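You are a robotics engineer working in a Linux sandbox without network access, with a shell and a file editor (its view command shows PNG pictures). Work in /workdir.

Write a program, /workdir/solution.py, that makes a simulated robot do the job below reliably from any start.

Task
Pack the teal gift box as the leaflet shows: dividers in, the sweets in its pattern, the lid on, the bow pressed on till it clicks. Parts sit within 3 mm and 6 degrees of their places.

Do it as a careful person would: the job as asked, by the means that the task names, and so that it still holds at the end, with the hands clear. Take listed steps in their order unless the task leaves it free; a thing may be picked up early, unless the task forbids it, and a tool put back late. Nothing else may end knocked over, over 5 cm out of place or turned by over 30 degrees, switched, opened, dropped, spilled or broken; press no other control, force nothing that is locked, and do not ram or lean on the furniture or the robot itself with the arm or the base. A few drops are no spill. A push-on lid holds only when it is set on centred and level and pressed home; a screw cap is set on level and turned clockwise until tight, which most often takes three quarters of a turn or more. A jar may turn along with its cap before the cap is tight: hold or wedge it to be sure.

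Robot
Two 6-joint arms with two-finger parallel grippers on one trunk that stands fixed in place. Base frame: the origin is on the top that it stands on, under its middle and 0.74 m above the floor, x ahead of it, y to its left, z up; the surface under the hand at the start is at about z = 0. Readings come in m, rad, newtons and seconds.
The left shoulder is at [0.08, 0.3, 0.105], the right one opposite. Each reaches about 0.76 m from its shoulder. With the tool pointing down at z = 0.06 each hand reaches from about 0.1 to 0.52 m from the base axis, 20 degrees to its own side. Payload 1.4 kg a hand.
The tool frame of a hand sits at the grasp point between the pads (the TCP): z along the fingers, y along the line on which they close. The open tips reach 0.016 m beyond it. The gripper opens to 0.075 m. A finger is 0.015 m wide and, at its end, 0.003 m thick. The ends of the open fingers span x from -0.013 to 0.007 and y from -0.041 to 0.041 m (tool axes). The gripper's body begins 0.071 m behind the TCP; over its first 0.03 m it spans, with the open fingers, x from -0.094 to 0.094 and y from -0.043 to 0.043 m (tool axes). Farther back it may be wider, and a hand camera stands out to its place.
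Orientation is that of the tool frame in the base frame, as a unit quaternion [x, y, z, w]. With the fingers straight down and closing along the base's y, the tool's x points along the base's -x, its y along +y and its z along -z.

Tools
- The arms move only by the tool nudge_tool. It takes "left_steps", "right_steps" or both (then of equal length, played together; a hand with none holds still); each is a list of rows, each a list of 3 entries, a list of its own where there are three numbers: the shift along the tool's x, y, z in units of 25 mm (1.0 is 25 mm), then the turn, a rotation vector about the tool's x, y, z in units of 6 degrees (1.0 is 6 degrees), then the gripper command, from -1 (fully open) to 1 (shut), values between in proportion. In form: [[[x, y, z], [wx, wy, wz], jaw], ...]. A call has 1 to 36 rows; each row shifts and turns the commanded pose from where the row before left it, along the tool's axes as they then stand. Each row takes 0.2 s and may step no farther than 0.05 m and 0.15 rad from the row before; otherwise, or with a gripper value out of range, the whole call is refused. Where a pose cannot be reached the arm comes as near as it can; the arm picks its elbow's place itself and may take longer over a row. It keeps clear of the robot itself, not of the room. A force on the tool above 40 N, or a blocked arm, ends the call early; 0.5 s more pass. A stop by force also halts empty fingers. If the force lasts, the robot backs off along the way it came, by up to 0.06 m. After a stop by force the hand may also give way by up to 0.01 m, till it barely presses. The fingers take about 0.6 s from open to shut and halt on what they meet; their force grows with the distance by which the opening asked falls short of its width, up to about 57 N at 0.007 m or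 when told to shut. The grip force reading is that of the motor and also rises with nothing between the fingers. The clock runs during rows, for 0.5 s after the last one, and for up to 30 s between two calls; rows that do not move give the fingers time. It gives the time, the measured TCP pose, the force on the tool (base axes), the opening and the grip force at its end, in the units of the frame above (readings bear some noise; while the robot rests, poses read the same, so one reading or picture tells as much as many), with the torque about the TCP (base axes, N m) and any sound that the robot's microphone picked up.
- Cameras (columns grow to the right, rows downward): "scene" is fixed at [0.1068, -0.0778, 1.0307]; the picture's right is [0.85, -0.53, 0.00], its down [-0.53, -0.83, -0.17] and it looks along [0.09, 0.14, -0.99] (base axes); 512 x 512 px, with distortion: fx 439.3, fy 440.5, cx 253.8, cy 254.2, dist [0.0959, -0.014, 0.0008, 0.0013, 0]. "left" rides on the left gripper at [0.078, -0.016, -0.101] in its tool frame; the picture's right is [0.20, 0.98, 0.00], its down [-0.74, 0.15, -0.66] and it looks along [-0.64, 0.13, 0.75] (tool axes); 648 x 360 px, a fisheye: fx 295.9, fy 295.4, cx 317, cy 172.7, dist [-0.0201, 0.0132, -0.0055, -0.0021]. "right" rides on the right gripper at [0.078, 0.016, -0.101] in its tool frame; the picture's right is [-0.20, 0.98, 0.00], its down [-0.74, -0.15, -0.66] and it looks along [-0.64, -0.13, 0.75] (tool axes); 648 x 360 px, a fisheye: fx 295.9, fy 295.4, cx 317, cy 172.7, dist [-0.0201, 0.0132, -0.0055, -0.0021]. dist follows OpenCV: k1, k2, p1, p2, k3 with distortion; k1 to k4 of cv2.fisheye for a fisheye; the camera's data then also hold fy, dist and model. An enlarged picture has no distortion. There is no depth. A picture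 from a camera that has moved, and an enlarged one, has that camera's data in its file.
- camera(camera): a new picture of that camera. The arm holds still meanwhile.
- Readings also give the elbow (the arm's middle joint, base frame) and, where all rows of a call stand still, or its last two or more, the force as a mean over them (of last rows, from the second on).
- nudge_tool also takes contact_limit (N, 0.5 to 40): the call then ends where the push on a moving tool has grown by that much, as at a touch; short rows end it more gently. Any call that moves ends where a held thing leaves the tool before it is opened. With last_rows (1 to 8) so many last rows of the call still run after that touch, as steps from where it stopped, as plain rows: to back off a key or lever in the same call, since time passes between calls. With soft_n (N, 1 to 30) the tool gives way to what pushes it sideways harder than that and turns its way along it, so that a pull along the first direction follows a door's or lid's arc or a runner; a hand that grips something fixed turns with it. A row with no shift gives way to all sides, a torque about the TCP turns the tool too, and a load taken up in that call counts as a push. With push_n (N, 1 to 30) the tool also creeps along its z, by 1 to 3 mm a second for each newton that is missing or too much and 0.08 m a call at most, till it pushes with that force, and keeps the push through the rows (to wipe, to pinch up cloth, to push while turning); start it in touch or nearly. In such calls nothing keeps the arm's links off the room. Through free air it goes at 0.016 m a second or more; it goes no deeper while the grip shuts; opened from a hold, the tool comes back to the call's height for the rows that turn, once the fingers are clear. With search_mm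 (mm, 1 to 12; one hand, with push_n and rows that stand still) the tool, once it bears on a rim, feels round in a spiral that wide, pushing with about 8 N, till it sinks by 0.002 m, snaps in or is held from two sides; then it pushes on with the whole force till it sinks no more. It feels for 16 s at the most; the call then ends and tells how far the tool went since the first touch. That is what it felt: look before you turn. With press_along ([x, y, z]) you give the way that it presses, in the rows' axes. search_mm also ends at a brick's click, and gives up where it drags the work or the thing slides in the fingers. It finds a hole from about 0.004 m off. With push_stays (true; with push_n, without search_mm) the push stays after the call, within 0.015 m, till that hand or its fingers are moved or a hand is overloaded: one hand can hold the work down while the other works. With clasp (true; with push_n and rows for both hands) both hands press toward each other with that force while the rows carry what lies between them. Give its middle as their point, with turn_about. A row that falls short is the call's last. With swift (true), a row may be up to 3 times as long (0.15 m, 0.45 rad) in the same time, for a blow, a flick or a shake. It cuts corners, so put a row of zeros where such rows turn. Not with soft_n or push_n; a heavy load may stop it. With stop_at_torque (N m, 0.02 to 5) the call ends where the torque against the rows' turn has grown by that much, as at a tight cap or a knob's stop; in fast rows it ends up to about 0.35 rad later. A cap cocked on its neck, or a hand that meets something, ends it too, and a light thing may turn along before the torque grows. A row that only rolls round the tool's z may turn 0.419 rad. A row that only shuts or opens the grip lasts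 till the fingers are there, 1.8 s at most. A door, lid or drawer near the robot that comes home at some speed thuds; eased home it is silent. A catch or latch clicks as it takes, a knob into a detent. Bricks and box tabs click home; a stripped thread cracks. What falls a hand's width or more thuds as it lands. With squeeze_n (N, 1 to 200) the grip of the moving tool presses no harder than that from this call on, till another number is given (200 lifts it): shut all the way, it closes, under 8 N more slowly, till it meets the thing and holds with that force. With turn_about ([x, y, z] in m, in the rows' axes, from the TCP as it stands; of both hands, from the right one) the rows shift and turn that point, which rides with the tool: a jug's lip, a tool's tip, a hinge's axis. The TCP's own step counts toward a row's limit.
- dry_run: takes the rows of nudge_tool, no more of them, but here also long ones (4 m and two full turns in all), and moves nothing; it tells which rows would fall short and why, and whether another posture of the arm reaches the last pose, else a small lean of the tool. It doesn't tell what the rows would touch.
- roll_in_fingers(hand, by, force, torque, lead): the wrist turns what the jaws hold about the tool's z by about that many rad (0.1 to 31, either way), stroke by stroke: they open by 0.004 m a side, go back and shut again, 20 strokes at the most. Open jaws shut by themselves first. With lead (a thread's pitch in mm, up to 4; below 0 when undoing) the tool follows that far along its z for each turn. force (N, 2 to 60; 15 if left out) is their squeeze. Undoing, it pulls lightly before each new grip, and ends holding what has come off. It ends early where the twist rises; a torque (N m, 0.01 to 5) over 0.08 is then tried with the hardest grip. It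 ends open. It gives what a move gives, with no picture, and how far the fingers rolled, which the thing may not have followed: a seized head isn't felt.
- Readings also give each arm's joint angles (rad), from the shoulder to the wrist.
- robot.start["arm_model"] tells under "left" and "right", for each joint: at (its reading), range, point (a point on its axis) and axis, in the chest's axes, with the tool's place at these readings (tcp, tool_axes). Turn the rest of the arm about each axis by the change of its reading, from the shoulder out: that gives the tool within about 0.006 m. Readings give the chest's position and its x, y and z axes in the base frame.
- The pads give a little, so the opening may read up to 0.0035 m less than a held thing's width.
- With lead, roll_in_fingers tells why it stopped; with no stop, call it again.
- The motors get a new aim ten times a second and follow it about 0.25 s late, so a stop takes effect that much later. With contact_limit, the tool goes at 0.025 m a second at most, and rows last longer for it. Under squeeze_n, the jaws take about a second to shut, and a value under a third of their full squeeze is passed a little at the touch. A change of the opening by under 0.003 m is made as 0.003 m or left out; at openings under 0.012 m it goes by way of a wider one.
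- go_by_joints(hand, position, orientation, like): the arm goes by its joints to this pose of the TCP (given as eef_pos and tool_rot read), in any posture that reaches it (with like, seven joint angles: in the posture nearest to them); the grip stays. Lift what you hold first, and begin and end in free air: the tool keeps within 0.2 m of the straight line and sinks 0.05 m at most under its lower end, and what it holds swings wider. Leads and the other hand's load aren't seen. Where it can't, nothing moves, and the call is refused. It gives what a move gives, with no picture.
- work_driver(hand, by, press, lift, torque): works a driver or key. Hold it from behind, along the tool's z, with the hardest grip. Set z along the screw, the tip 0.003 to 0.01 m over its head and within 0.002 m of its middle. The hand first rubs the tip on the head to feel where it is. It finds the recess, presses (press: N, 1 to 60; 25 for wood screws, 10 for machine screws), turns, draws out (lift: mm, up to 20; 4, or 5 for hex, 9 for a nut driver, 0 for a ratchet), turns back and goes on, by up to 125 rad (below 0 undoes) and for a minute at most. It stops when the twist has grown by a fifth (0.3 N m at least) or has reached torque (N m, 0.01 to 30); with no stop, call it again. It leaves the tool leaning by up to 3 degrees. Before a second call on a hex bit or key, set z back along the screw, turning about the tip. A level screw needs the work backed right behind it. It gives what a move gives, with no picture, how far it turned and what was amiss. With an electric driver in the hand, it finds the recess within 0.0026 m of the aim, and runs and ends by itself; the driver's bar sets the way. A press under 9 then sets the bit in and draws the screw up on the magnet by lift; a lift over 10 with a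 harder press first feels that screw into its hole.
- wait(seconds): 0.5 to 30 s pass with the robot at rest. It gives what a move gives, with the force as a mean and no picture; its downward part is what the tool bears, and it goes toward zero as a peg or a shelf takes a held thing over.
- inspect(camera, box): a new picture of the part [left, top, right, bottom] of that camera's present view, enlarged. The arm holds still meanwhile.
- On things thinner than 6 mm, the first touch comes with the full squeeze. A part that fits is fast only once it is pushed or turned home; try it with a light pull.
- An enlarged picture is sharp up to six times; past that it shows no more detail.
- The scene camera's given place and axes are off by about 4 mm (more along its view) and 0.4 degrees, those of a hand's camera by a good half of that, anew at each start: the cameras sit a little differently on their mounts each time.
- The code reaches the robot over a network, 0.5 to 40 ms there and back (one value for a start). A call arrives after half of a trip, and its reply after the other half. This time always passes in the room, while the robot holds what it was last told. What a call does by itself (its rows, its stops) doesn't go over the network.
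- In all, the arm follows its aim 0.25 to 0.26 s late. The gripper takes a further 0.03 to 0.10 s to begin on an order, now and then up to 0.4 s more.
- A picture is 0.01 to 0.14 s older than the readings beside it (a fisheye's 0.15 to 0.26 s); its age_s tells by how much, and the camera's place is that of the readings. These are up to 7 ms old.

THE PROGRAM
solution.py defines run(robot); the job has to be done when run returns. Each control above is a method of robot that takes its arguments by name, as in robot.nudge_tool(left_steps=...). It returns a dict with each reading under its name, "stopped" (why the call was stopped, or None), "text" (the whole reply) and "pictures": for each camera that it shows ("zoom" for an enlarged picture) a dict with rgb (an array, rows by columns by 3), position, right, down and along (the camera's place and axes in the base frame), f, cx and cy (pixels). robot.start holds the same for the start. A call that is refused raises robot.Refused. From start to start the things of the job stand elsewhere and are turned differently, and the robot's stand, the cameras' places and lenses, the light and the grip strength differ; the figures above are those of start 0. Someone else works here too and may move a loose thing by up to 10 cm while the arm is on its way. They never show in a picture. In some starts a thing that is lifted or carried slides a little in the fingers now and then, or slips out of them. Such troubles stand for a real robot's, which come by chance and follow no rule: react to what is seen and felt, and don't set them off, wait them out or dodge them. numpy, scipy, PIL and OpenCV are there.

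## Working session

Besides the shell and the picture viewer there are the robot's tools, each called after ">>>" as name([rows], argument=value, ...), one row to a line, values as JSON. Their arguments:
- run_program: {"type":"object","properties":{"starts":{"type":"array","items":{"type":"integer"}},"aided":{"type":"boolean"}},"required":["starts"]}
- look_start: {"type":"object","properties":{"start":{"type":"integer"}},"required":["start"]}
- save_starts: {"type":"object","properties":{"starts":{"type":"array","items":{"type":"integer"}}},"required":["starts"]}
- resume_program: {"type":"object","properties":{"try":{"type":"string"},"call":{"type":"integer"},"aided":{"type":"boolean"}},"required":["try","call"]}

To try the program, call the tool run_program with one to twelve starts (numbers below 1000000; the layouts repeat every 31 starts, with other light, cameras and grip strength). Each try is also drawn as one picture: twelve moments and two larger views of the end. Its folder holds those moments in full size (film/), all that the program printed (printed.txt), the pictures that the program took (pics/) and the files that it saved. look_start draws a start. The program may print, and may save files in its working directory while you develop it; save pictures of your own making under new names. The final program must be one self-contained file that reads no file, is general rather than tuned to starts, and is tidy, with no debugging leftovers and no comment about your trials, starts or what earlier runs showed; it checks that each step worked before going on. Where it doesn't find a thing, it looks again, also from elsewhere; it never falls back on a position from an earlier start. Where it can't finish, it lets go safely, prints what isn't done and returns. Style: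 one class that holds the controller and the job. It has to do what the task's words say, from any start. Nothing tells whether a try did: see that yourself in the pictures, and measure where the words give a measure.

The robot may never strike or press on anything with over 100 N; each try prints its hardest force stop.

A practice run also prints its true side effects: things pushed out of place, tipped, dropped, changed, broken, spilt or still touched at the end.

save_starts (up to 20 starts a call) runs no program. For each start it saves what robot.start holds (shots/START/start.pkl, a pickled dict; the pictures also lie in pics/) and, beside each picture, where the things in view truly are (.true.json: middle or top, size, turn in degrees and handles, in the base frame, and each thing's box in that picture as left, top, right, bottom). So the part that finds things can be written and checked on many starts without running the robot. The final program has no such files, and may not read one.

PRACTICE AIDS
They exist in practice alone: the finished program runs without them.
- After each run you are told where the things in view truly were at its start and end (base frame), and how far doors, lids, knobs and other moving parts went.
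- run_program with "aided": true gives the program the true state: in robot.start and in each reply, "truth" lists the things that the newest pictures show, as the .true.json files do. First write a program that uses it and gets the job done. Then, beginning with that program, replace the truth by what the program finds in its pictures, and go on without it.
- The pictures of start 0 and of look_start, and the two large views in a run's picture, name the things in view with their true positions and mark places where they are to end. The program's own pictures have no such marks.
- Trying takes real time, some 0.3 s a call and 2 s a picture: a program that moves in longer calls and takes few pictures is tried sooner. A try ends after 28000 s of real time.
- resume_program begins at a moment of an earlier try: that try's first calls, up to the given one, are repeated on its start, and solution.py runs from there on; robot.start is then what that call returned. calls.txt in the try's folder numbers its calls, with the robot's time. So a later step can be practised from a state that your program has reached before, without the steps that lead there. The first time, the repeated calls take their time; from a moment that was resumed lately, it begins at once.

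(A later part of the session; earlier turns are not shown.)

>>> run_program(starts=[2], aided=true)

```text
start 2: the program ran to its end; ended at 0 s after 10 calls; force stops 0; side effects: none; picture: runs/003_start2/film.png
truly, at the start (base frame, m): teal gift box middle [0.213, 0.071, 0.013], turned -168.0 degrees; long divider middle [0.32, 0.321, 0.017], turned -87.0 degrees; long divider middle [0.355, 0.323, 0.017], turned -87.0 degrees; short divider middle [0.39, 0.325, 0.017], turned -87.0 degrees; short divider middle [0.424, 0.327, 0.017], turned -87.0 degrees; short divider middle [0.459, 0.329, 0.017], turned -87.0 degrees; chocolate sweet middle [0.314, -0.169, 0.019], turned -80.0 degrees; chocolate sweet middle [0.324, -0.228, 0.019], turned -43.0 degrees; chocolate sweet middle [0.335, -0.287, 0.019], turned -6.0 degrees; chocolate sweet middle [0.345, -0.346, 0.019], turned 31.0 degrees; coconut sweet middle [0.373, -0.159, 0.019], turned -43.0 degrees; coconut sweet middle [0.384, -0.218, 0.019], turned -6.0 degrees; coconut sweet middle [0.394, -0.277, 0.019], turned 31.0 degrees; coconut sweet middle [0.404, -0.336, 0.019], turned 68.0 degrees; pink sweet middle [0.432, -0.148, 0.019], turned -6.0 degrees; pink sweet middle [0.443, -0.208, 0.019], turned 31.0 degrees
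truly, at the end (base frame, m): teal gift box middle [0.213, 0.071, 0.013], turned -168.0 degrees; long divider middle [0.32, 0.321, 0.017], turned -87.0 degrees; long divider middle [0.355, 0.323, 0.017], turned -87.0 degrees; short divider middle [0.39, 0.325, 0.017], turned -87.0 degrees; short divider middle [0.424, 0.327, 0.017], turned -87.0 degrees; short divider middle [0.459, 0.329, 0.017], turned -87.0 degrees; chocolate sweet middle [0.314, -0.169, 0.019], turned -80.0 degrees; chocolate sweet middle [0.324, -0.228, 0.019], turned -43.0 degrees; chocolate sweet middle [0.335, -0.287, 0.019], turned -6.0 degrees; chocolate sweet middle [0.345, -0.346, 0.019], turned 31.0 degrees; coconut sweet middle [0.373, -0.159, 0.019], turned -43.0 degrees; coconut sweet middle [0.384, -0.218, 0.019], turned -6.0 degrees; coconut sweet middle [0.394, -0.277, 0.019], turned 31.0 degrees; coconut sweet middle [0.404, -0.336, 0.019], turned 68.0 degrees; pink sweet middle [0.432, -0.148, 0.019], turned -6.0 degrees; pink sweet middle [0.443, -0.208, 0.019], turned 31.0 degrees
wn': array([-0.915 ,  0.2187, -0.339 ]), 'along': array([ 0.3297, -0.0788, -0.9408]), 'f': 1736.6, 'cx': -19.9, 'cy': 413.6, 'age_s': 0.048, 'rgb': (512, 512, 3)}
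[{'name': 'teal gift box', 'centre': [0.213, 0.071, 0.013], 'size': [0.203, 0.156, 0.026], 'yaw': -168.0, 'tilt': 0, 'foot_top_z': [0.0, 0.026]}, {'name': 'long divider', 'centre': [0.32, 0.321, 0.017], 'size': [0.184, 0.003, 0.018], 'yaw': -87.0, 'tilt': 0, 'foot_top_z': [0.008, 0.026]}, {'name': 'long divider', 'centre': [0.355, 0.323, 0.017], 'size': [0.184, 0.003, 0.018], 'yaw': -87.0, 'tilt': 0, 'foot_top_z': [0.008, 0.026]}, {'name': 'short divider', 'centre': [0.39, 0.325, 0.017], 'size': [0.137, 0.003, 0.018], 'yaw': -87.0, 'tilt': 0, 'foot_top_z': [0.008, 0.026]}, {'name': 'short divider', 'centre': [0.424, 0.327, 0.017], 'size': [0.137, 0.003, 0.018], 'yaw': -87.0, 'tilt': 0, 'foot_top_z': [0.008, 0.026]}, {'name': 'short divider', 'centre': [0.459, 0.329, 0.017], 'size': [0.137, 0.003, 0.018], 'yaw': -87.0, 'tilt': 0, 'foot_top_z': [0.008, 0.026]}, {'name': 'chocolate sweet', 'centre': [0.314, -0.169, 0.019], 'size': [0.033, 0.033, 0.029], 'yaw': -80.0, 'tilt': 0, 'foot_top_z': [0.004, 0.033]}, {'name': 'chocolate sweet', 'centre': [0.324, -0.228, 0.019], 'size': [0.033, 0.033, 0.029], 'yaw': -43.0, 'tilt': 0, 'foot_top_z': [0.004, 0.033]}, {'name': 'chocolate sweet', 'centre': [0.335, -0.287, 0.019], 'size': [0.033, 0.033, 0.029], 'yaw': -6.0, 'tilt': 0, 'foot_top_z': [0.004, 0.033]}, {'name': 'chocolate sweet', 'centre': [0.345, -0.346, 0.019], 'size': [0.033, 0.033, 0.029], 'yaw': 31.0, 'tilt': 0, 'foot_top_z': [0.004, 0.033]}, {'name': 'coconut sweet', 'centre': [0.373, -0.159, 0.019], 'size': [0.033, 0.033, 0.029], 'yaw': -43.0, 'tilt': 0, 'foot_top_z': [0.004, 0.033]}, {'name': 'coconut sweet', 'centre': [0.384, -0.218, 0.019], 'size': [0.033, 0.033, 0.029], 'yaw': -6.0, 'tilt': 0, 'foot_top_z': [0.004, 0.033]}, {'name': 'coconut sweet', 'centre': [0.394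, -0.277, 0.019], 'size': [0.033, 0.033, 0.029], 'yaw': 31.0, 'tilt': 0, 'foot_top_z': [0.004, 0.033]}, {'name': 'coconut sweet', 'centre': [0.404, -0.336, 0.019], 'size': [0.033, 0.033, 0.029], 'yaw': 68.0, 'tilt': 0, 'foot_top_z': [0.004, 0.033]}, {'name': 'pink sweet', 'centre': [0.432, -0.148, 0.019], 'size': [0.033, 0.033, 0.029], 'yaw': -6.0, 'tilt': 0, 'foot_top_z': [0.004, 0.033]}, {'name': 'pink sweet', 'centre': [0.443, -0.208, 0.019], 'size': [0.033, 0.033, 0.029], 'yaw': 31.0, 'tilt': 0, 'foot_top_z': [0.004, 0.033]}]
```

```bash
cd /workdir; ls -R runs/003_start2; head -c 1500 runs/003_start2/printed.txt; cat runs/003_start2/calls.txt; python3 -c "
import cv2,glob,numpy as np
fs=sorted(glob.glob('runs/003_start2/pics/*zoom*.png')); print(fs)
ims=[cv2.imread(f) for f in fs]; print([i.shape for i in ims])
ims=[cv2.resize(i,(640,640),interpolation=cv2.INTER_CUBIC) for i in ims]
cv2.imwrite('v/a.jpg',np.vstack([np.hstack(ims[1:3]),np.hstack(ims[3:5])]))
ims=[cv2.resize(i,(512,512)) for i in ims]
cv2.imwrite('v/b.jpg',np.vstack([np.hstack(ims[5:8]),np.hstack(ims[8:10]+[ims[0]])]))
"
```

```text
runs/003_start2:
calls.txt
film
film.png
pics
printed.txt
solution.py

runs/003_start2/film:
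00_0s.png
01_0s.png
02_0s.png
03_0s.png
04_0s.png
05_0s.png
06_0s.png
07_0s.png
08_0s.png
09_0s.png
10_0s.png
11_0s.png

runs/003_start2/pics:
000_left.json
000_left.png
000_right.json
000_right.png
000_scene.json
000_scene.png
001_zoom.json
001_zoom.png
002_zoom.json
002_zoom.png
003_zoom.json
003_zoom.png
004_zoom.json
004_zoom.png
005_zoom.json
005_zoom.png
006_zoom.json
006_zoom.png
007_zoom.json
007_zoom.png
008_zoom.json
008_zoom.png
009_zoom.json
009_zoom.png
010_zoom.json
010_zoom.png
['Refused', 'start']
1.99 times; it has an f, cx and cy of its own
{'position': array([-0.0541,  0.0463,  1.027 ]), 'right': array([-0.2325, -0.9726,  0.    ]), 'down': array([-0.915 ,  0.2187, -0.339 ]), 'along': array([ 0.3297, -0.0788, -0.9408]), 'f': 1071.8, 'cx': 439.7, 'cy': 506.2, 'age_s': 0.045, 'rgb': (512, 512, 3)}
4.72 times; it has an f, cx and cy of its own
{'position': array([-0.0541,  0.0463,  1.027 ]), 'right': array([-0.2325, -0.9726,  0.    ]), 'down': array([-0.915 ,  0.2187, -0.339 ]), 'along': array([ 0.3297, -0.0788, -0.9408]), 'f': 2535.2, 'cx': 900.4, 'cy': 1130.8, 'age_s': 0.052, 'rgb': (512, 512, 3)}
4.69 times; it has an f, cx and cy of its own
{'position': array([-0.0541,  0.0463,  1.027 ]), 'right': array([-0.2325, -0.9726,  0.    ]), 'down': array([-0.915 ,  0.2187, -0.339 ]), 'along': array([ 0.3297, -0.0788, -0.9408]), 'f': 2522.3, 'cx': 436.7, 'cy': 1174.5, 'age_s': 0.025, 'rgb': (512, 512, 3)}
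4.71 times; it has an f, cx and cy of its own
{'position': array([-0.0541,  0.0463,  1.027 ]), 'right': array([-0.2325, -0.9726,  0.    ]), 'down': array([-0.915 ,  0.2187, -0.339 ]), 'along': array([ 0.3297, -0.0788, -0.9408]), 'f': 2533.4, 'cx': 902.7, 'cy': 856.4, 'age_s': 0.022, 'rgb': (512, 512, 3)}
4.67 times; it has an f, cx and cy of its own
{'position': array([-0.0541,  0.0463,  1.027 ]), 'right': array([-0.2325, -0.9726,  0.    ]), 'down': array([-0.915 ,  0.2187, -0.339 ]), 'along': array([ 0.3297, -0.0788, -0.9408]), 'f': 2509.5, 'cx': 436.31 0.1 s inspect
2 0.1 s inspect
3 0.1 s inspect
4 0.2 s inspect
5 0.2 s inspect
6 0.2 s inspect
7 0.3 s inspect
8 0.3 s inspect
9 0.4 s inspect
10 0.4 s inspect
['runs/003_start2/pics/001_zoom.png', 'runs/003_start2/pics/002_zoom.png', 'runs/003_start2/pics/003_zoom.png', 'runs/003_start2/pics/004_zoom.png', 'runs/003_start2/pics/005_zoom.png', 'runs/003_start2/pics/006_zoom.png', 'runs/003_start2/pics/007_zoom.png', 'runs/003_start2/pics/008_zoom.png', 'runs/003_start2/pics/009_zoom.png', 'runs/003_start2/pics/010_zoom.png']
[(512, 512, 3), (512, 512, 3), (512, 512, 3), (512, 512, 3), (512, 512, 3), (512, 512, 3), (512, 512, 3), (512, 512, 3), (512, 512, 3), (512, 512, 3)]
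```

View /workdir/v/a.jpg

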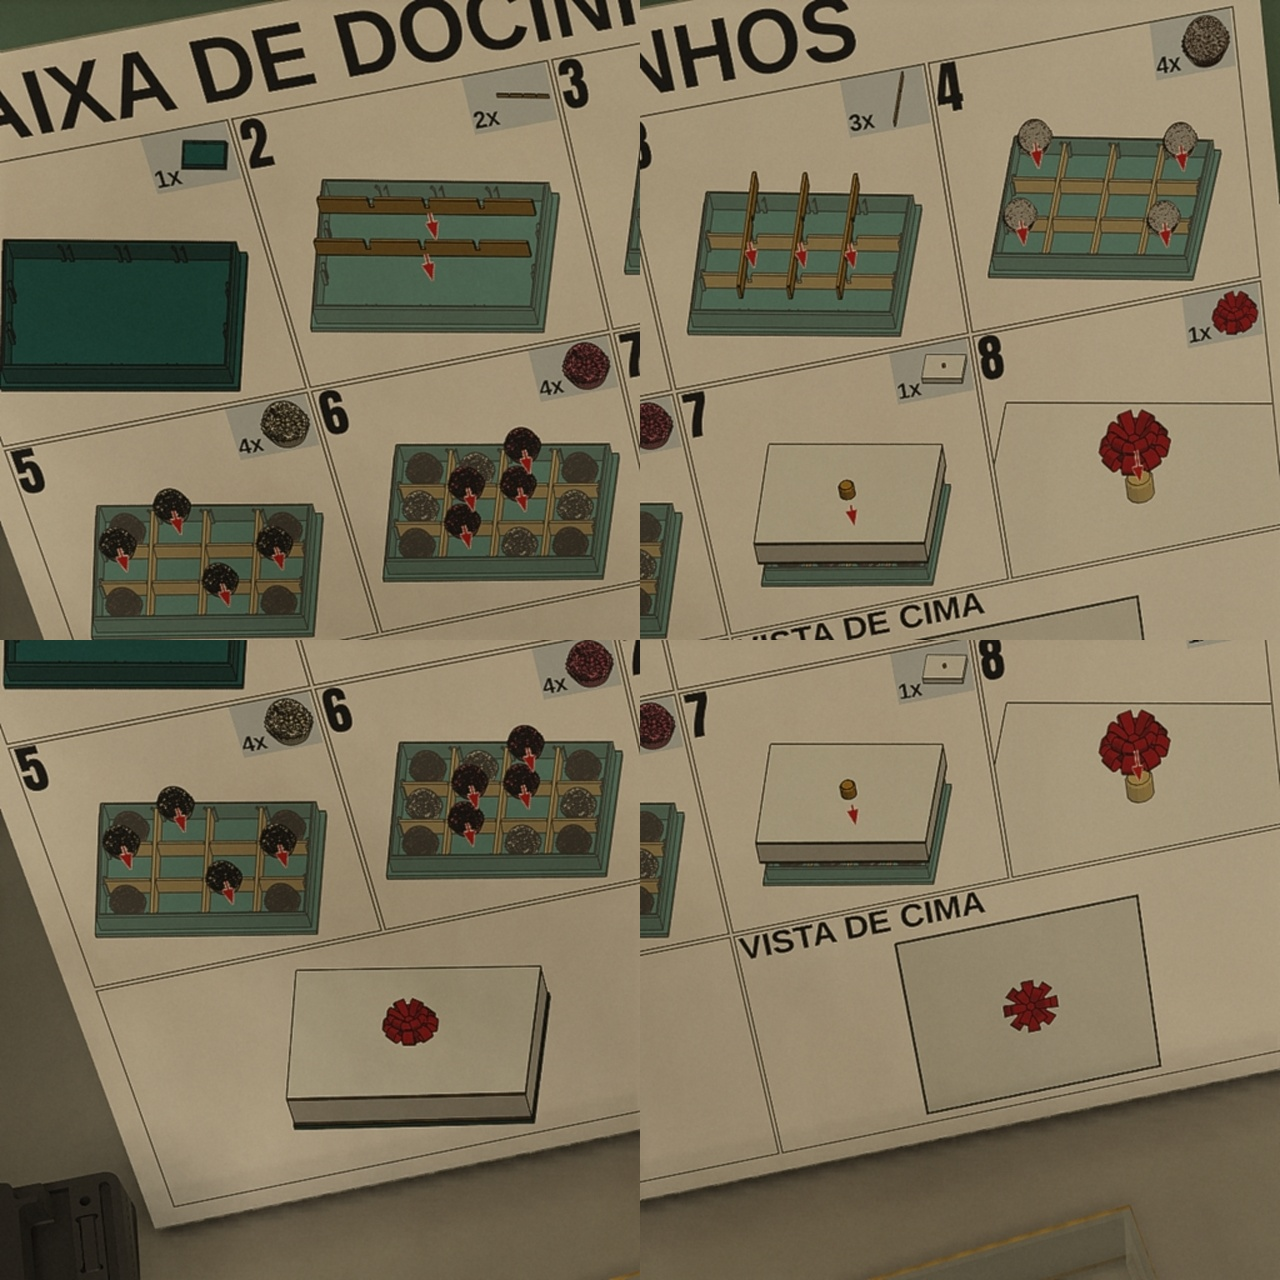

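View /workdir/v/b.jpg

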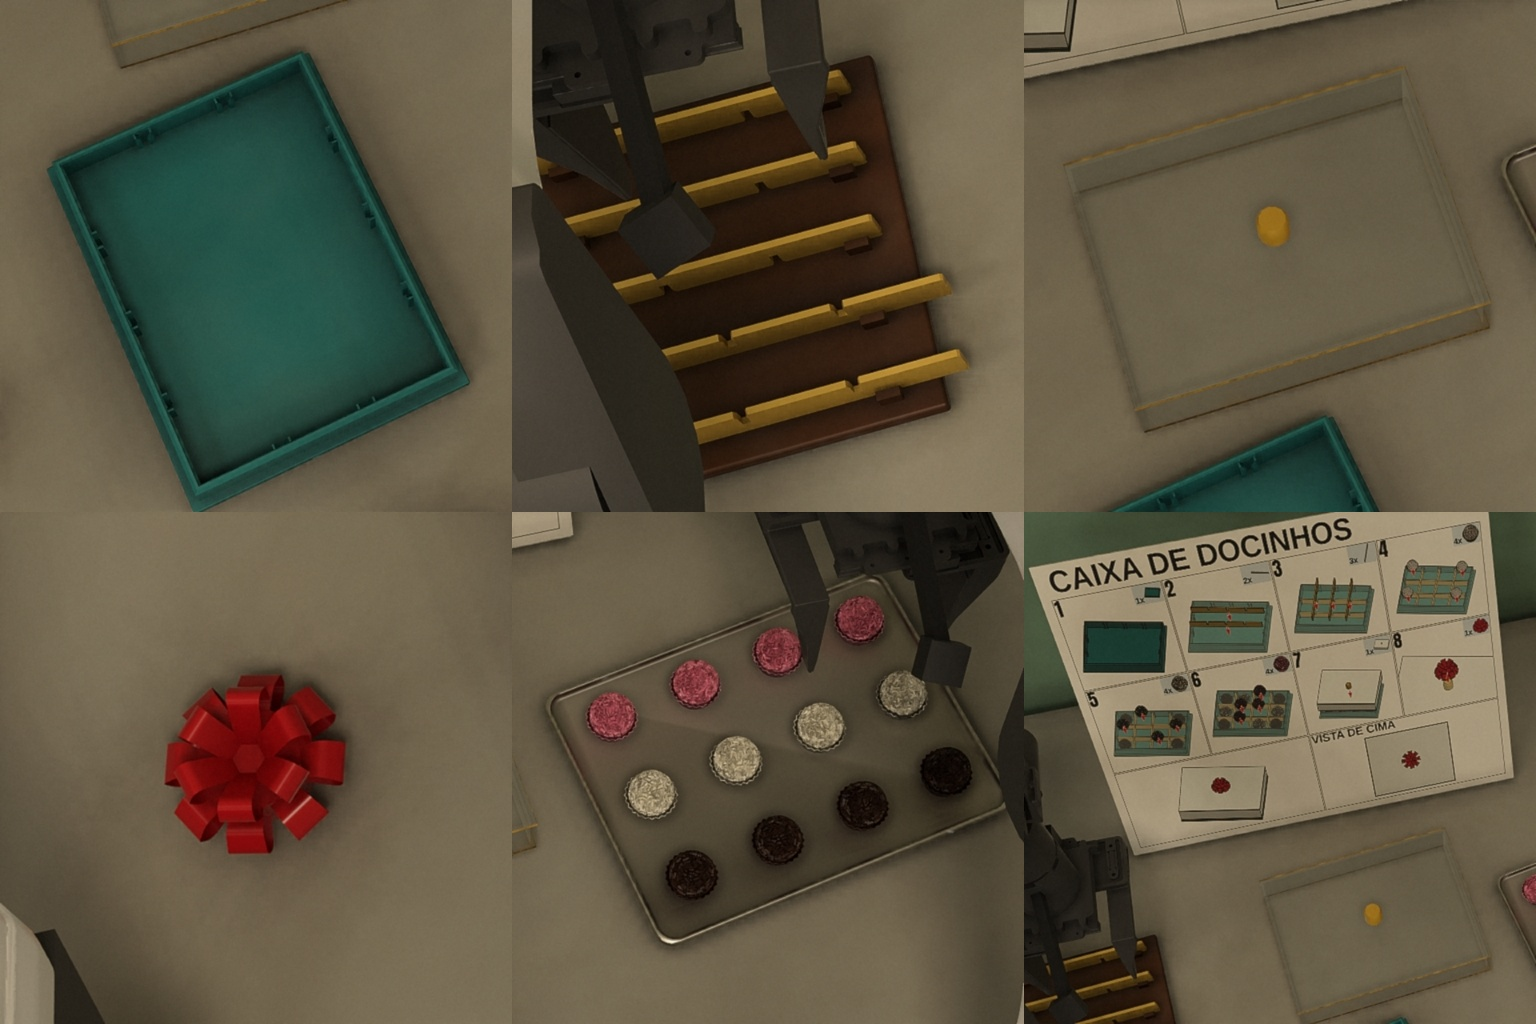

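```bash
cd /workdir; python3 -c "
import cv2, numpy as np
ims=[cv2.resize(cv2.imread(f'shots/{min(i,30)}/pics/000_scene.png'),(390,390),interpolation=cv2.INTER_AREA) for i in range(12,32)]
for i,im in enumerate(ims): cv2.putText(im,str(12+i),(5,25),0,0.9,(0,255,255),2)
cv2.imwrite('v/a.jpg',np.vstack([np.hstack(ims[k:k+5]) for k in range(0,20,5)]))
"
```

```text
(no output)
```

View /workdir/v/a.jpg

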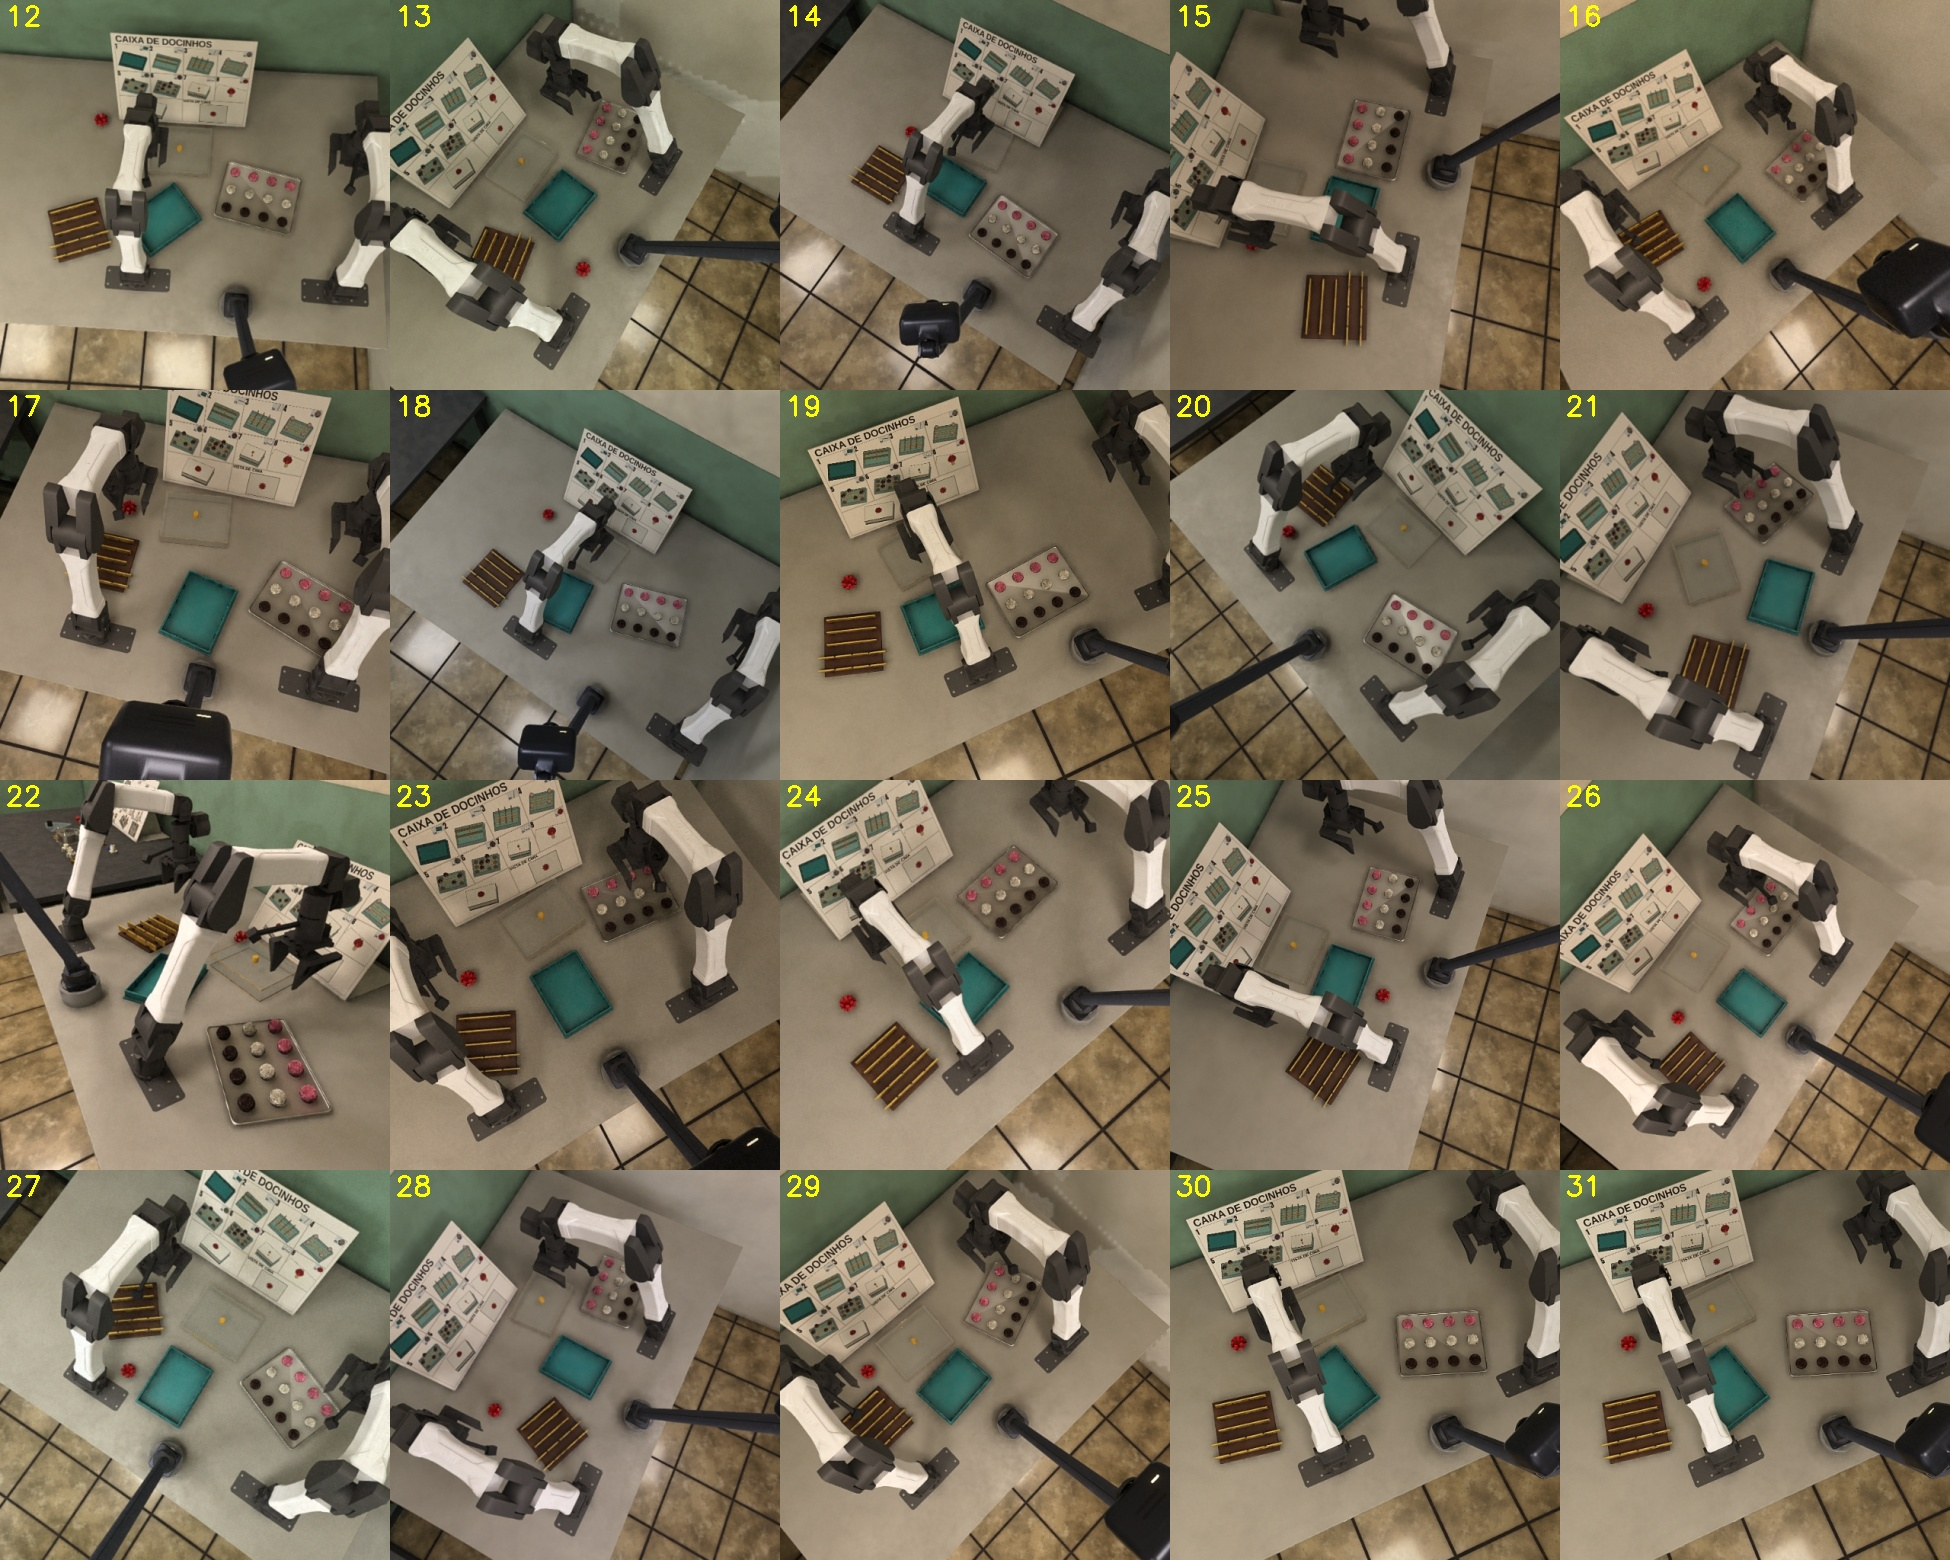

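View /workdir/runs/003_start2/film.png

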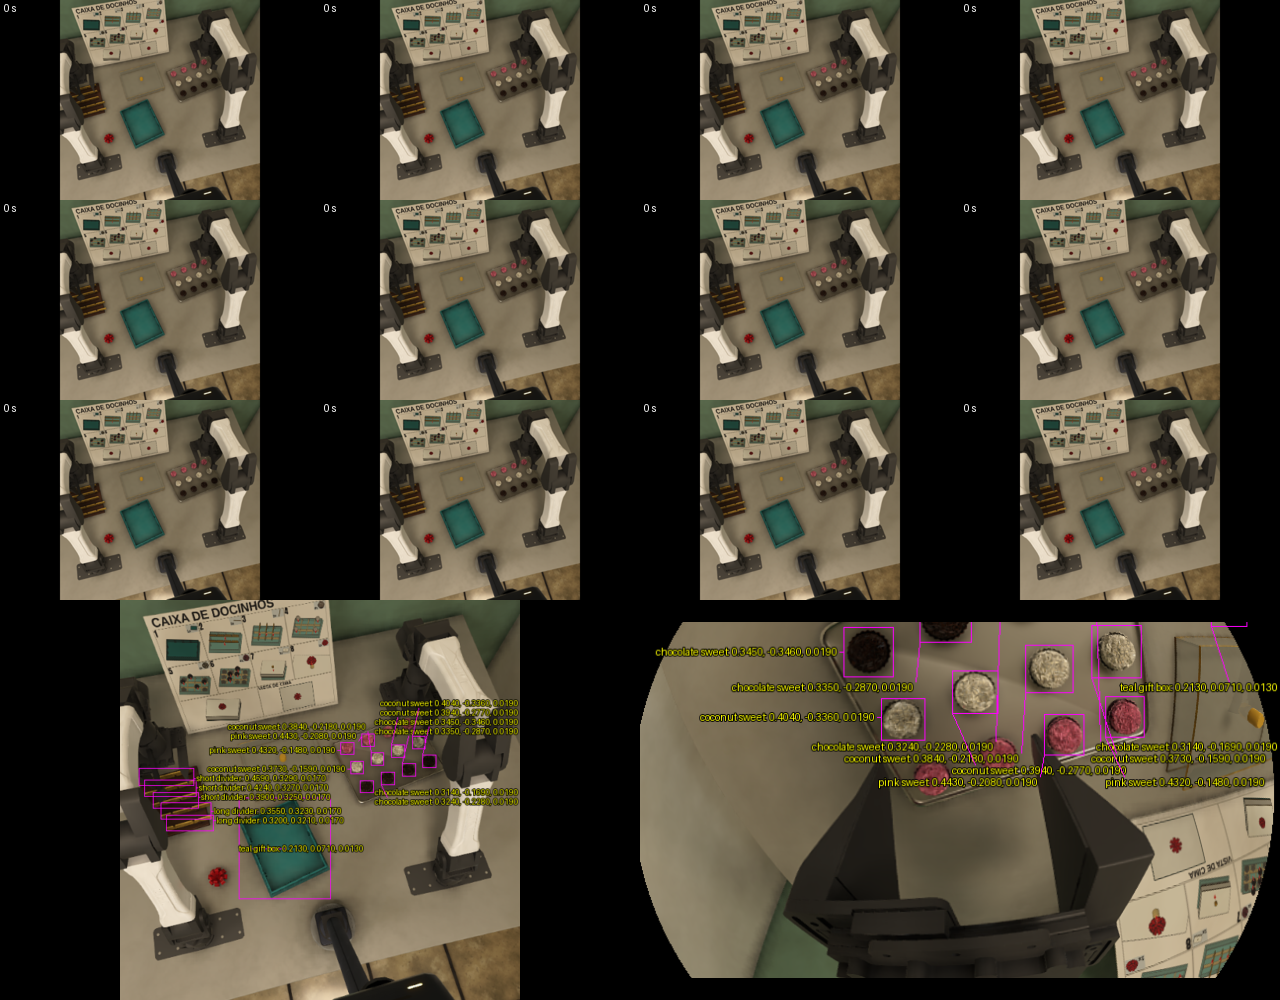

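```bash
cd /workdir
cat > kin.py <<'E'
import numpy as np, pickle
from scipy.spatial.transform import Rotation as Rot
J=[0,1,3,4,5,6]
class Kin:
    def __init__(s,m,chest):
        s.at=np.array(m['at'])[J]; s.rng=np.array(m['range'])[J]
        s.pt=np.array(m['point'])[J]+chest; s.ax=np.array(m['axis'])[J]; s.ax/=np.linalg.norm(s.ax,axis=1)[:,None]
        s.T0=np.eye(4); s.T0[:3,:3]=Rot.from_matrix(np.array(m['tool_axes']).T).as_matrix(); s.T0[:3,3]=np.array(m['tcp'])+chest
    def fk(s,q,jac=False):
        T=np.eye(4); P=[];A=[]
        for i in range(6):
            P.append(T[:3,:3]@s.pt[i]+T[:3,3]);A.append(T[:3,:3]@s.ax[i])
            E=np.eye(4); E[:3,:3]=Rot.from_rotvec(s.ax[i]*(q[i]-s.at[i])).as_matrix(); E[:3,3]=s.pt[i]-E[:3,:3]@s.pt[i]
            T=T@E
        T=T@s.T0
        if not jac: return T
        P=np.array(P);A=np.array(A)
        return T,np.vstack([np.cross(A,T[:3,3]-P).T,A.T]),P
    def ik(s,T,q):
        q=q.copy()
        for _ in range(60):
            C,Jm,_=s.fk(q,True)
            e=np.r_[T[:3,3]-C[:3,3],Rot.from_matrix(T[:3,:3]@C[:3,:3].T).as_rotvec()]
            if np.linalg.norm(e)<1e-5: break
            d=np.linalg.solve(Jm.T@Jm+1e-5*np.eye(6),Jm.T@e); d*=min(1,0.4/np.abs(d).max()); q+=d
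        return q,np.linalg.norm(e)
E
python3 -c "
from kin import *
s=pickle.load(open('shots/0/start.pkl','rb'))
k=Kin(s['arm_model']['left'],np.array(s['chest position']))
np.set_printoptions(precision=2,suppress=True,linewidth=150)
print(k.rng.T)
for z in [0.02,0.06,0.1,0.14,0.18]:
  for r in [0.08,0.1,0.13,0.16,0.2,0.3,0.4,0.45,0.48,0.5,0.52]:
    T=np.eye(4);T[:3,:3]=np.diag([-1,1,-1]);T[:3,3]=[0.06+r,0.3,z]
    q,e=k.ik(T,k.at); print(z,r,q,round(e,4),'OK' if e<1e-3 and ((q>k.rng[:,0])&(q<k.rng[:,1])).all() else 'no')
"

```

```text
[[-2.58 -1.54  0.03 -1.54  0.03 -2.06]
 [ 3.02  2.06  3.05  1.54  3.11  2.06]]
0.02 0.08 [-0.   -0.55  2.64  1.05  1.57 -0.  ] 0.0 OK
0.02 0.1 [-0.   -0.45  2.59  1.    1.57 -0.  ] 0.0 OK
0.02 0.13 [-0.   -0.3   2.51  0.94  1.57 -0.  ] 0.0 OK
0.02 0.16 [-0.   -0.17  2.41  0.9   1.57 -0.  ] 0.0 OK
0.02 0.2 [-0.   -0.01  2.27  0.88  1.57 -0.  ] 0.0 OK
0.02 0.3 [ 0.    0.35  1.84  0.95  1.57 -0.  ] 0.0 OK
0.02 0.4 [ 0.    0.73  1.25  1.16  1.57 -0.  ] 0.0 OK
0.02 0.45 [ 0.    1.    0.76  1.38  1.57 -0.  ] 0.0 OK
0.02 0.48 [ 0.    1.09  0.61  1.44  1.57 -0.  ] 0.0112 no
0.02 0.5 [ 0.    1.12  0.58  1.45  1.57 -0.  ] 0.0305 no
0.02 0.52 [ 0.    1.14  0.55  1.45  1.57 -0.  ] 0.0499 no
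0.06 0.08 [-0.   -0.59  2.5   1.24  1.57 -0.  ] 0.0 OK
0.06 0.1 [-0.   -0.5   2.45  1.18  1.57 -0.  ] 0.0 OK
0.06 0.13 [-0.   -0.36  2.38  1.12  1.57 -0.  ] 0.0 OK
0.06 0.16 [-0.   -0.23  2.29  1.08  1.57 -0.  ] 0.0 OK
0.06 0.2 [-0.   -0.07  2.16  1.06  1.57 -0.  ] 0.0 OK
0.06 0.3 [ 0.    0.3   1.74  1.1   1.57 -0.  ] 0.0 OK
0.06 0.4 [ 0.    0.71  1.12  1.31  1.57 -0.  ] 0.0 OK
0.06 0.45 [ 0.    1.06  0.48  1.6   1.57 -0.  ] 0.0 no
0.06 0.48 [ 0.    1.05  0.54  1.55  1.57 -0.  ] 0.0248 no
0.06 0.5 [ 0.    1.07  0.54  1.53  1.57 -0.  ] 0.0435 no
0.06 0.52 [ 0.    1.08  0.54  1.52  1.57 -0.  ] 0.0623 no
0.1 0.08 [-0.   -0.59  2.34  1.4   1.57 -0.  ] 0.0 OK
0.1 0.1 [-0.   -0.51  2.3   1.35  1.57 -0.  ] 0.0 OK
0.1 0.13 [-0.   -0.38  2.23  1.29  1.57 -0.  ] 0.0 OK
0.1 0.16 [-0.   -0.26  2.15  1.25  1.57 -0.  ] 0.0 OK
0.1 0.2 [-0.   -0.1   2.02  1.22  1.57 -0.  ] 0.0 OK
0.1 0.3 [ 0.    0.28  1.61  1.26  1.57 -0.  ] 0.0 OK
0.1 0.4 [ 0.    0.72  0.94  1.48  1.57 -0.  ] 0.0 OK
0.1 0.45 [ 0.    0.96  0.54  1.64  1.57 -0.  ] 0.0135 no
0.1 0.48 [ 0.    0.99  0.54  1.61  1.57 -0.  ] 0.0405 no
0.1 0.5 [ 0.    1.    0.54  1.6   1.57 -0.  ] 0.0587 no
0.1 0.52 [ 0.    1.01  0.54  1.58  1.57 -0.  ] 0.077 no
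0.14 0.08 [-0.   -0.57  2.17  1.54  1.57 -0.  ] 0.0 no
0.14 0.1 [-0.   -0.49  2.13  1.5   1.57 -0.  ] 0.0 OK
0.14 0.13 [-0.   -0.37  2.07  1.45  1.57 -0.  ] 0.0 OK
0.14 0.16 [-0.   -0.26  1.99  1.41  1.57 -0.  ] 0.0 OK
0.14 0.2 [-0.   -0.11  1.87  1.38  1.57 -0.  ] 0.0 OK
0.14 0.3 [ 0.    0.28  1.45  1.42  1.57 -0.  ] 0.0 OK
0.14 0.4 [ 0.    0.8   0.65  1.7   1.57 -0.  ] 0.0 no
0.14 0.45 [ 0.    0.9   0.54  1.7   1.57 -0.  ] 0.0325 no
0.14 0.48 [ 0.    0.92  0.54  1.68  1.57 -0.  ] 0.0586 no
0.14 0.5 [ 0.    0.94  0.54  1.66  1.57 -0.  ] 0.0762 no
0.14 0.52 [ 0.    0.95  0.54  1.64  1.57 -0.  ] 0.094 no
0.18 0.08 [-0.   -0.53  1.99  1.68  1.57 -0.  ] 0.0 no
0.18 0.1 [-0.   -0.45  1.95  1.65  1.57 -0.  ] 0.0 no
0.18 0.13 [-0.   -0.34  1.89  1.6   1.57 -0.  ] 0.0 no
0.18 0.16 [-0.   -0.23  1.81  1.56  1.57 -0.  ] 0.0 no
0.18 0.2 [-0.   -0.09  1.69  1.54  1.57 -0.  ] 0.0 no
0.18 0.3 [ 0.    0.31  1.25  1.59  1.57 -0.  ] 0.0 no
0.18 0.4 [ 0.    0.78  0.54  1.82  1.57 -0.  ] 0.0127 no
0.18 0.45 [ 0.    0.84  0.54  1.76  1.57 -0.  ] 0.0536 no
0.18 0.48 [ 0.    0.86  0.54  1.74  1.57 -0.  ] 0.0788 no
0.18 0.5 [ 0.    0.88  0.54  1.72  1.57 -0.  ] 0.0958 no
0.18 0.52 [0.   0.9  0.54 1.7  1.57 0.  ] 0.113 no
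```

```bash
cd /workdir; cat > lay.py <<'E'
import json,pickle,numpy as np,cv2
def things(i):
    T={}
    for c in ['scene','left','right']:
        for t in json.load(open(f'shots/{i}/pics/000_{c}.true.json'))['things']:
            T[(t['name'],tuple(t['centre']))]=t
    return list(T.values())
def sweets(i):
    S=[np.array(t['centre'][:2]) for t in things(i) if 'sweet' in t['name']]
    return np.array(S+[S[6]+S[8]-S[4],S[7]+S[8]-S[4]])
def cells(i):
    b=things(i)[0]; a=np.radians(b['yaw']); u=np.array([np.cos(a),np.sin(a)]); v=np.array([-u[1],u[0]])
    return np.array([np.array(b['centre'][:2])+0.047*(c-1.5)*u+0.047*(r-1)*v for r in range(3) for c in range(4)])
E
python3 -c "
from lay import *
L=np.array([.06,.3]);R=np.array([.06,-.3])
def rg(P,B):
    d=np.linalg.norm(P-B,axis=1); return '%.2f-%.2f'%(d.min(),d.max())
for i in range(31):
    s=pickle.load(open(f'shots/{i}/start.pkl','rb')); p=s['pictures']['scene']
    im=p['rgb'].astype(float); h=cv2.cvtColor(p['rgb'],cv2.COLOR_RGB2HSV)
    out=[]
    for nm,m,z in (('bow',((h[...,0]<5)|(h[...,0]>176))&(h[...,1]>190)&(h[...,2]>60),0.015),('stud',(h[...,0]>14)&(h[...,0]<26)&(h[...,1]>150)&(h[...,2]>100),0.045)):
        n,l,st,ce=cv2.connectedComponentsWithStats(m.astype(np.uint8))
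        c=[]
        for k in range(1,n):
            if st[k,4]<20 or st[k,4]<0.5*st[k,2]*st[k,3]: continue
            d=p['along']+p['right']*(ce[k,0]-p['cx'])/p['f']+p['down']*(ce[k,1]-p['cy'])/p['f']
            X=p['position']+d*(z-p['position'][2])/d[2]
            if X[0]<0.56: c.append((st[k,4],X[:2]))
        if c:
            X=max(c,key=lambda a:a[0])[1]; out.append('%s %.2f %.2f (L%.2f R%.2f)'%(nm,*X,np.linalg.norm(X-L),np.linalg.norm(X-R)))
    D=np.array([t['centre'][:2] for t in things(i) if 'divider' in t['name']])
    print(i,'cellsL',rg(cells(i),L),'R',rg(cells(i),R),'| sweetsL',rg(sweets(i),L),'R',rg(sweets(i),R),'| divL',rg(D,L),out)
"

```

```text
0 cellsL 0.17-0.34 R 0.31-0.46 | sweetsL 0.42-0.63 R 0.13-0.31 | divL 0.12-0.26 ['bow 0.42 0.35 (L0.36 R0.74)', 'stud 0.41 0.13 (L0.39 R0.55)']
1 cellsL 0.16-0.33 R 0.32-0.48 | sweetsL 0.52-0.72 R 0.14-0.28 | divL 0.27-0.40 ['bow 0.33 -0.00 (L0.40 R0.40)', 'stud 0.46 -0.00 (L0.50 R0.50)']
2 cellsL 0.21-0.35 R 0.32-0.48 | sweetsL 0.53-0.74 R 0.27-0.40 | divL 0.26-0.40 ['bow 0.16 0.24 (L0.12 R0.55)', 'stud 0.42 0.03 (L0.45 R0.49)']
3 cellsL 0.36-0.46 R 0.16-0.33 | sweetsL 0.62-0.84 R 0.30-0.44 | divL 0.19-0.28 ['stud 0.46 0.01 (L0.50 R0.51)']
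4 cellsL 0.12-0.29 R 0.48-0.63 | sweetsL 0.32-0.54 R 0.19-0.40 | divL 0.21-0.28 ['stud 0.47 0.20 (L0.42 R0.65)']
5 cellsL 0.31-0.42 R 0.25-0.42 | sweetsL 0.62-0.82 R 0.26-0.44 | divL 0.17-0.29 ['stud 0.49 -0.02 (L0.53 R0.51)']
6 cellsL 0.29-0.46 R 0.24-0.40 | sweetsL 0.55-0.75 R 0.12-0.27 | divL 0.14-0.25 ['bow 0.52 0.19 (L0.48 R0.67)', 'stud 0.45 -0.03 (L0.51 R0.47)']
7 cellsL 0.17-0.32 R 0.38-0.53 | sweetsL 0.44-0.66 R 0.18-0.35 | divL 0.14-0.27 ['bow 0.39 0.25 (L0.34 R0.64)', 'stud 0.44 0.06 (L0.45 R0.52)']
8 cellsL 0.24-0.39 R 0.29-0.42 | sweetsL 0.51-0.73 R 0.22-0.36 | divL 0.22-0.36 ['stud 0.47 0.02 (L0.50 R0.52)']
9 cellsL 0.18-0.34 R 0.33-0.50 | sweetsL 0.49-0.70 R 0.19-0.38 | divL 0.14-0.28 ['bow 0.46 0.22 (L0.40 R0.65)', 'stud 0.43 0.07 (L0.44 R0.52)']
10 cellsL 0.11-0.23 R 0.48-0.64 | sweetsL 0.32-0.54 R 0.16-0.37 | divL 0.22-0.35 ['bow 0.47 0.37 (L0.42 R0.79)', 'stud 0.45 0.21 (L0.40 R0.64)']
11 cellsL 0.32-0.48 R 0.25-0.41 | sweetsL 0.56-0.78 R 0.15-0.29 | divL 0.18-0.31 ['bow 0.10 0.07 (L0.23 R0.38)', 'stud 0.47 -0.07 (L0.55 R0.47)']
12 cellsL 0.11-0.28 R 0.50-0.65 | sweetsL 0.35-0.56 R 0.26-0.48 | divL 0.19-0.30 ['stud 0.47 0.21 (L0.42 R0.65)']
13 cellsL 0.29-0.46 R 0.28-0.45 | sweetsL 0.55-0.75 R 0.14-0.30 | divL 0.22-0.35 ['bow 0.11 0.13 (L0.18 R0.43)', 'stud 0.47 -0.06 (L0.54 R0.47)']
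14 cellsL 0.17-0.28 R 0.53-0.70 | sweetsL 0.24-0.46 R 0.24-0.45 | divL 0.21-0.29 ['bow 0.38 0.52 (L0.39 R0.88)']
15 cellsL 0.15-0.30 R 0.44-0.61 | sweetsL 0.30-0.51 R 0.18-0.39 | divL 0.15-0.27 ['bow 0.49 0.36 (L0.43 R0.78)']
16 cellsL 0.26-0.41 R 0.27-0.42 | sweetsL 0.56-0.75 R 0.13-0.29 | divL 0.24-0.38 ['bow 0.13 0.22 (L0.11 R0.52)', 'stud 0.44 -0.03 (L0.50 R0.47)']
17 cellsL 0.20-0.36 R 0.32-0.43 | sweetsL 0.46-0.68 R 0.12-0.32 | divL 0.15-0.28 ['bow 0.46 0.33 (L0.41 R0.75)', 'stud 0.47 0.12 (L0.45 R0.58)']
18 cellsL 0.10-0.26 R 0.53-0.68 | sweetsL 0.33-0.55 R 0.33-0.51 | divL 0.25-0.29 ['bow 0.49 0.52 (L0.48 R0.93)']
19 cellsL 0.14-0.26 R 0.58-0.74 | sweetsL 0.18-0.39 R 0.28-0.49 | divL 0.35-0.40 ['bow 0.45 0.55 (L0.46 R0.93)', 'stud 0.32 0.63 (L0.42 R0.96)']
20 cellsL 0.16-0.32 R 0.45-0.57 | sweetsL 0.44-0.62 R 0.16-0.31 | divL 0.23-0.37 ['bow 0.18 0.36 (L0.13 R0.67)', 'stud 0.48 0.09 (L0.47 R0.57)']
21 cellsL 0.31-0.46 R 0.17-0.34 | sweetsL 0.59-0.80 R 0.21-0.36 | divL 0.15-0.27 ['bow 0.50 0.15 (L0.46 R0.63)', 'stud 0.41 -0.04 (L0.49 R0.43)']
22 cellsL 0.33-0.46 R 0.20-0.37 | sweetsL 0.63-0.84 R 0.17-0.32 | divL 0.20-0.31 ['bow 0.52 0.04 (L0.53 R0.57)', 'stud 0.46 -0.12 (L0.58 R0.43)']
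23 cellsL 0.27-0.42 R 0.29-0.44 | sweetsL 0.56-0.78 R 0.29-0.43 | divL 0.11-0.24 ['bow 0.41 0.25 (L0.35 R0.65)', 'stud 0.46 -0.01 (L0.51 R0.50)']
24 cellsL 0.11-0.27 R 0.45-0.62 | sweetsL 0.40-0.62 R 0.30-0.49 | divL 0.18-0.27 ['bow 0.40 0.47 (L0.38 R0.84)', 'stud 0.41 0.19 (L0.37 R0.61)']
25 cellsL 0.20-0.37 R 0.40-0.57 | sweetsL 0.42-0.62 R 0.14-0.32 | divL 0.15-0.26 ['bow 0.14 0.13 (L0.18 R0.44)', 'stud 0.47 0.09 (L0.46 R0.56)']
26 cellsL 0.27-0.42 R 0.26-0.40 | sweetsL 0.56-0.78 R 0.22-0.35 | divL 0.12-0.26 ['bow 0.38 0.19 (L0.34 R0.59)', 'stud 0.46 -0.02 (L0.51 R0.49)']
27 cellsL 0.17-0.32 R 0.35-0.49 | sweetsL 0.48-0.69 R 0.20-0.41 | divL 0.20-0.32 ['bow 0.15 0.24 (L0.11 R0.54)', 'stud 0.43 0.08 (L0.43 R0.53)']
28 cellsL 0.33-0.49 R 0.23-0.39 | sweetsL 0.61-0.81 R 0.13-0.31 | divL 0.14-0.28 ['bow 0.42 0.19 (L0.38 R0.61)', 'stud 0.47 -0.21 (L0.65 R0.41)']
29 cellsL 0.21-0.38 R 0.30-0.47 | sweetsL 0.53-0.71 R 0.18-0.33 | divL 0.17-0.31 ['bow 0.45 0.22 (L0.39 R0.65)', 'stud 0.41 0.05 (L0.43 R0.49)']
30 cellsL 0.12-0.29 R 0.48-0.63 | sweetsL 0.34-0.55 R 0.16-0.38 | divL 0.23-0.31 ['bow 0.49 0.42 (L0.44 R0.84)', 'stud 0.47 0.16 (L0.44 R0.62)']
```

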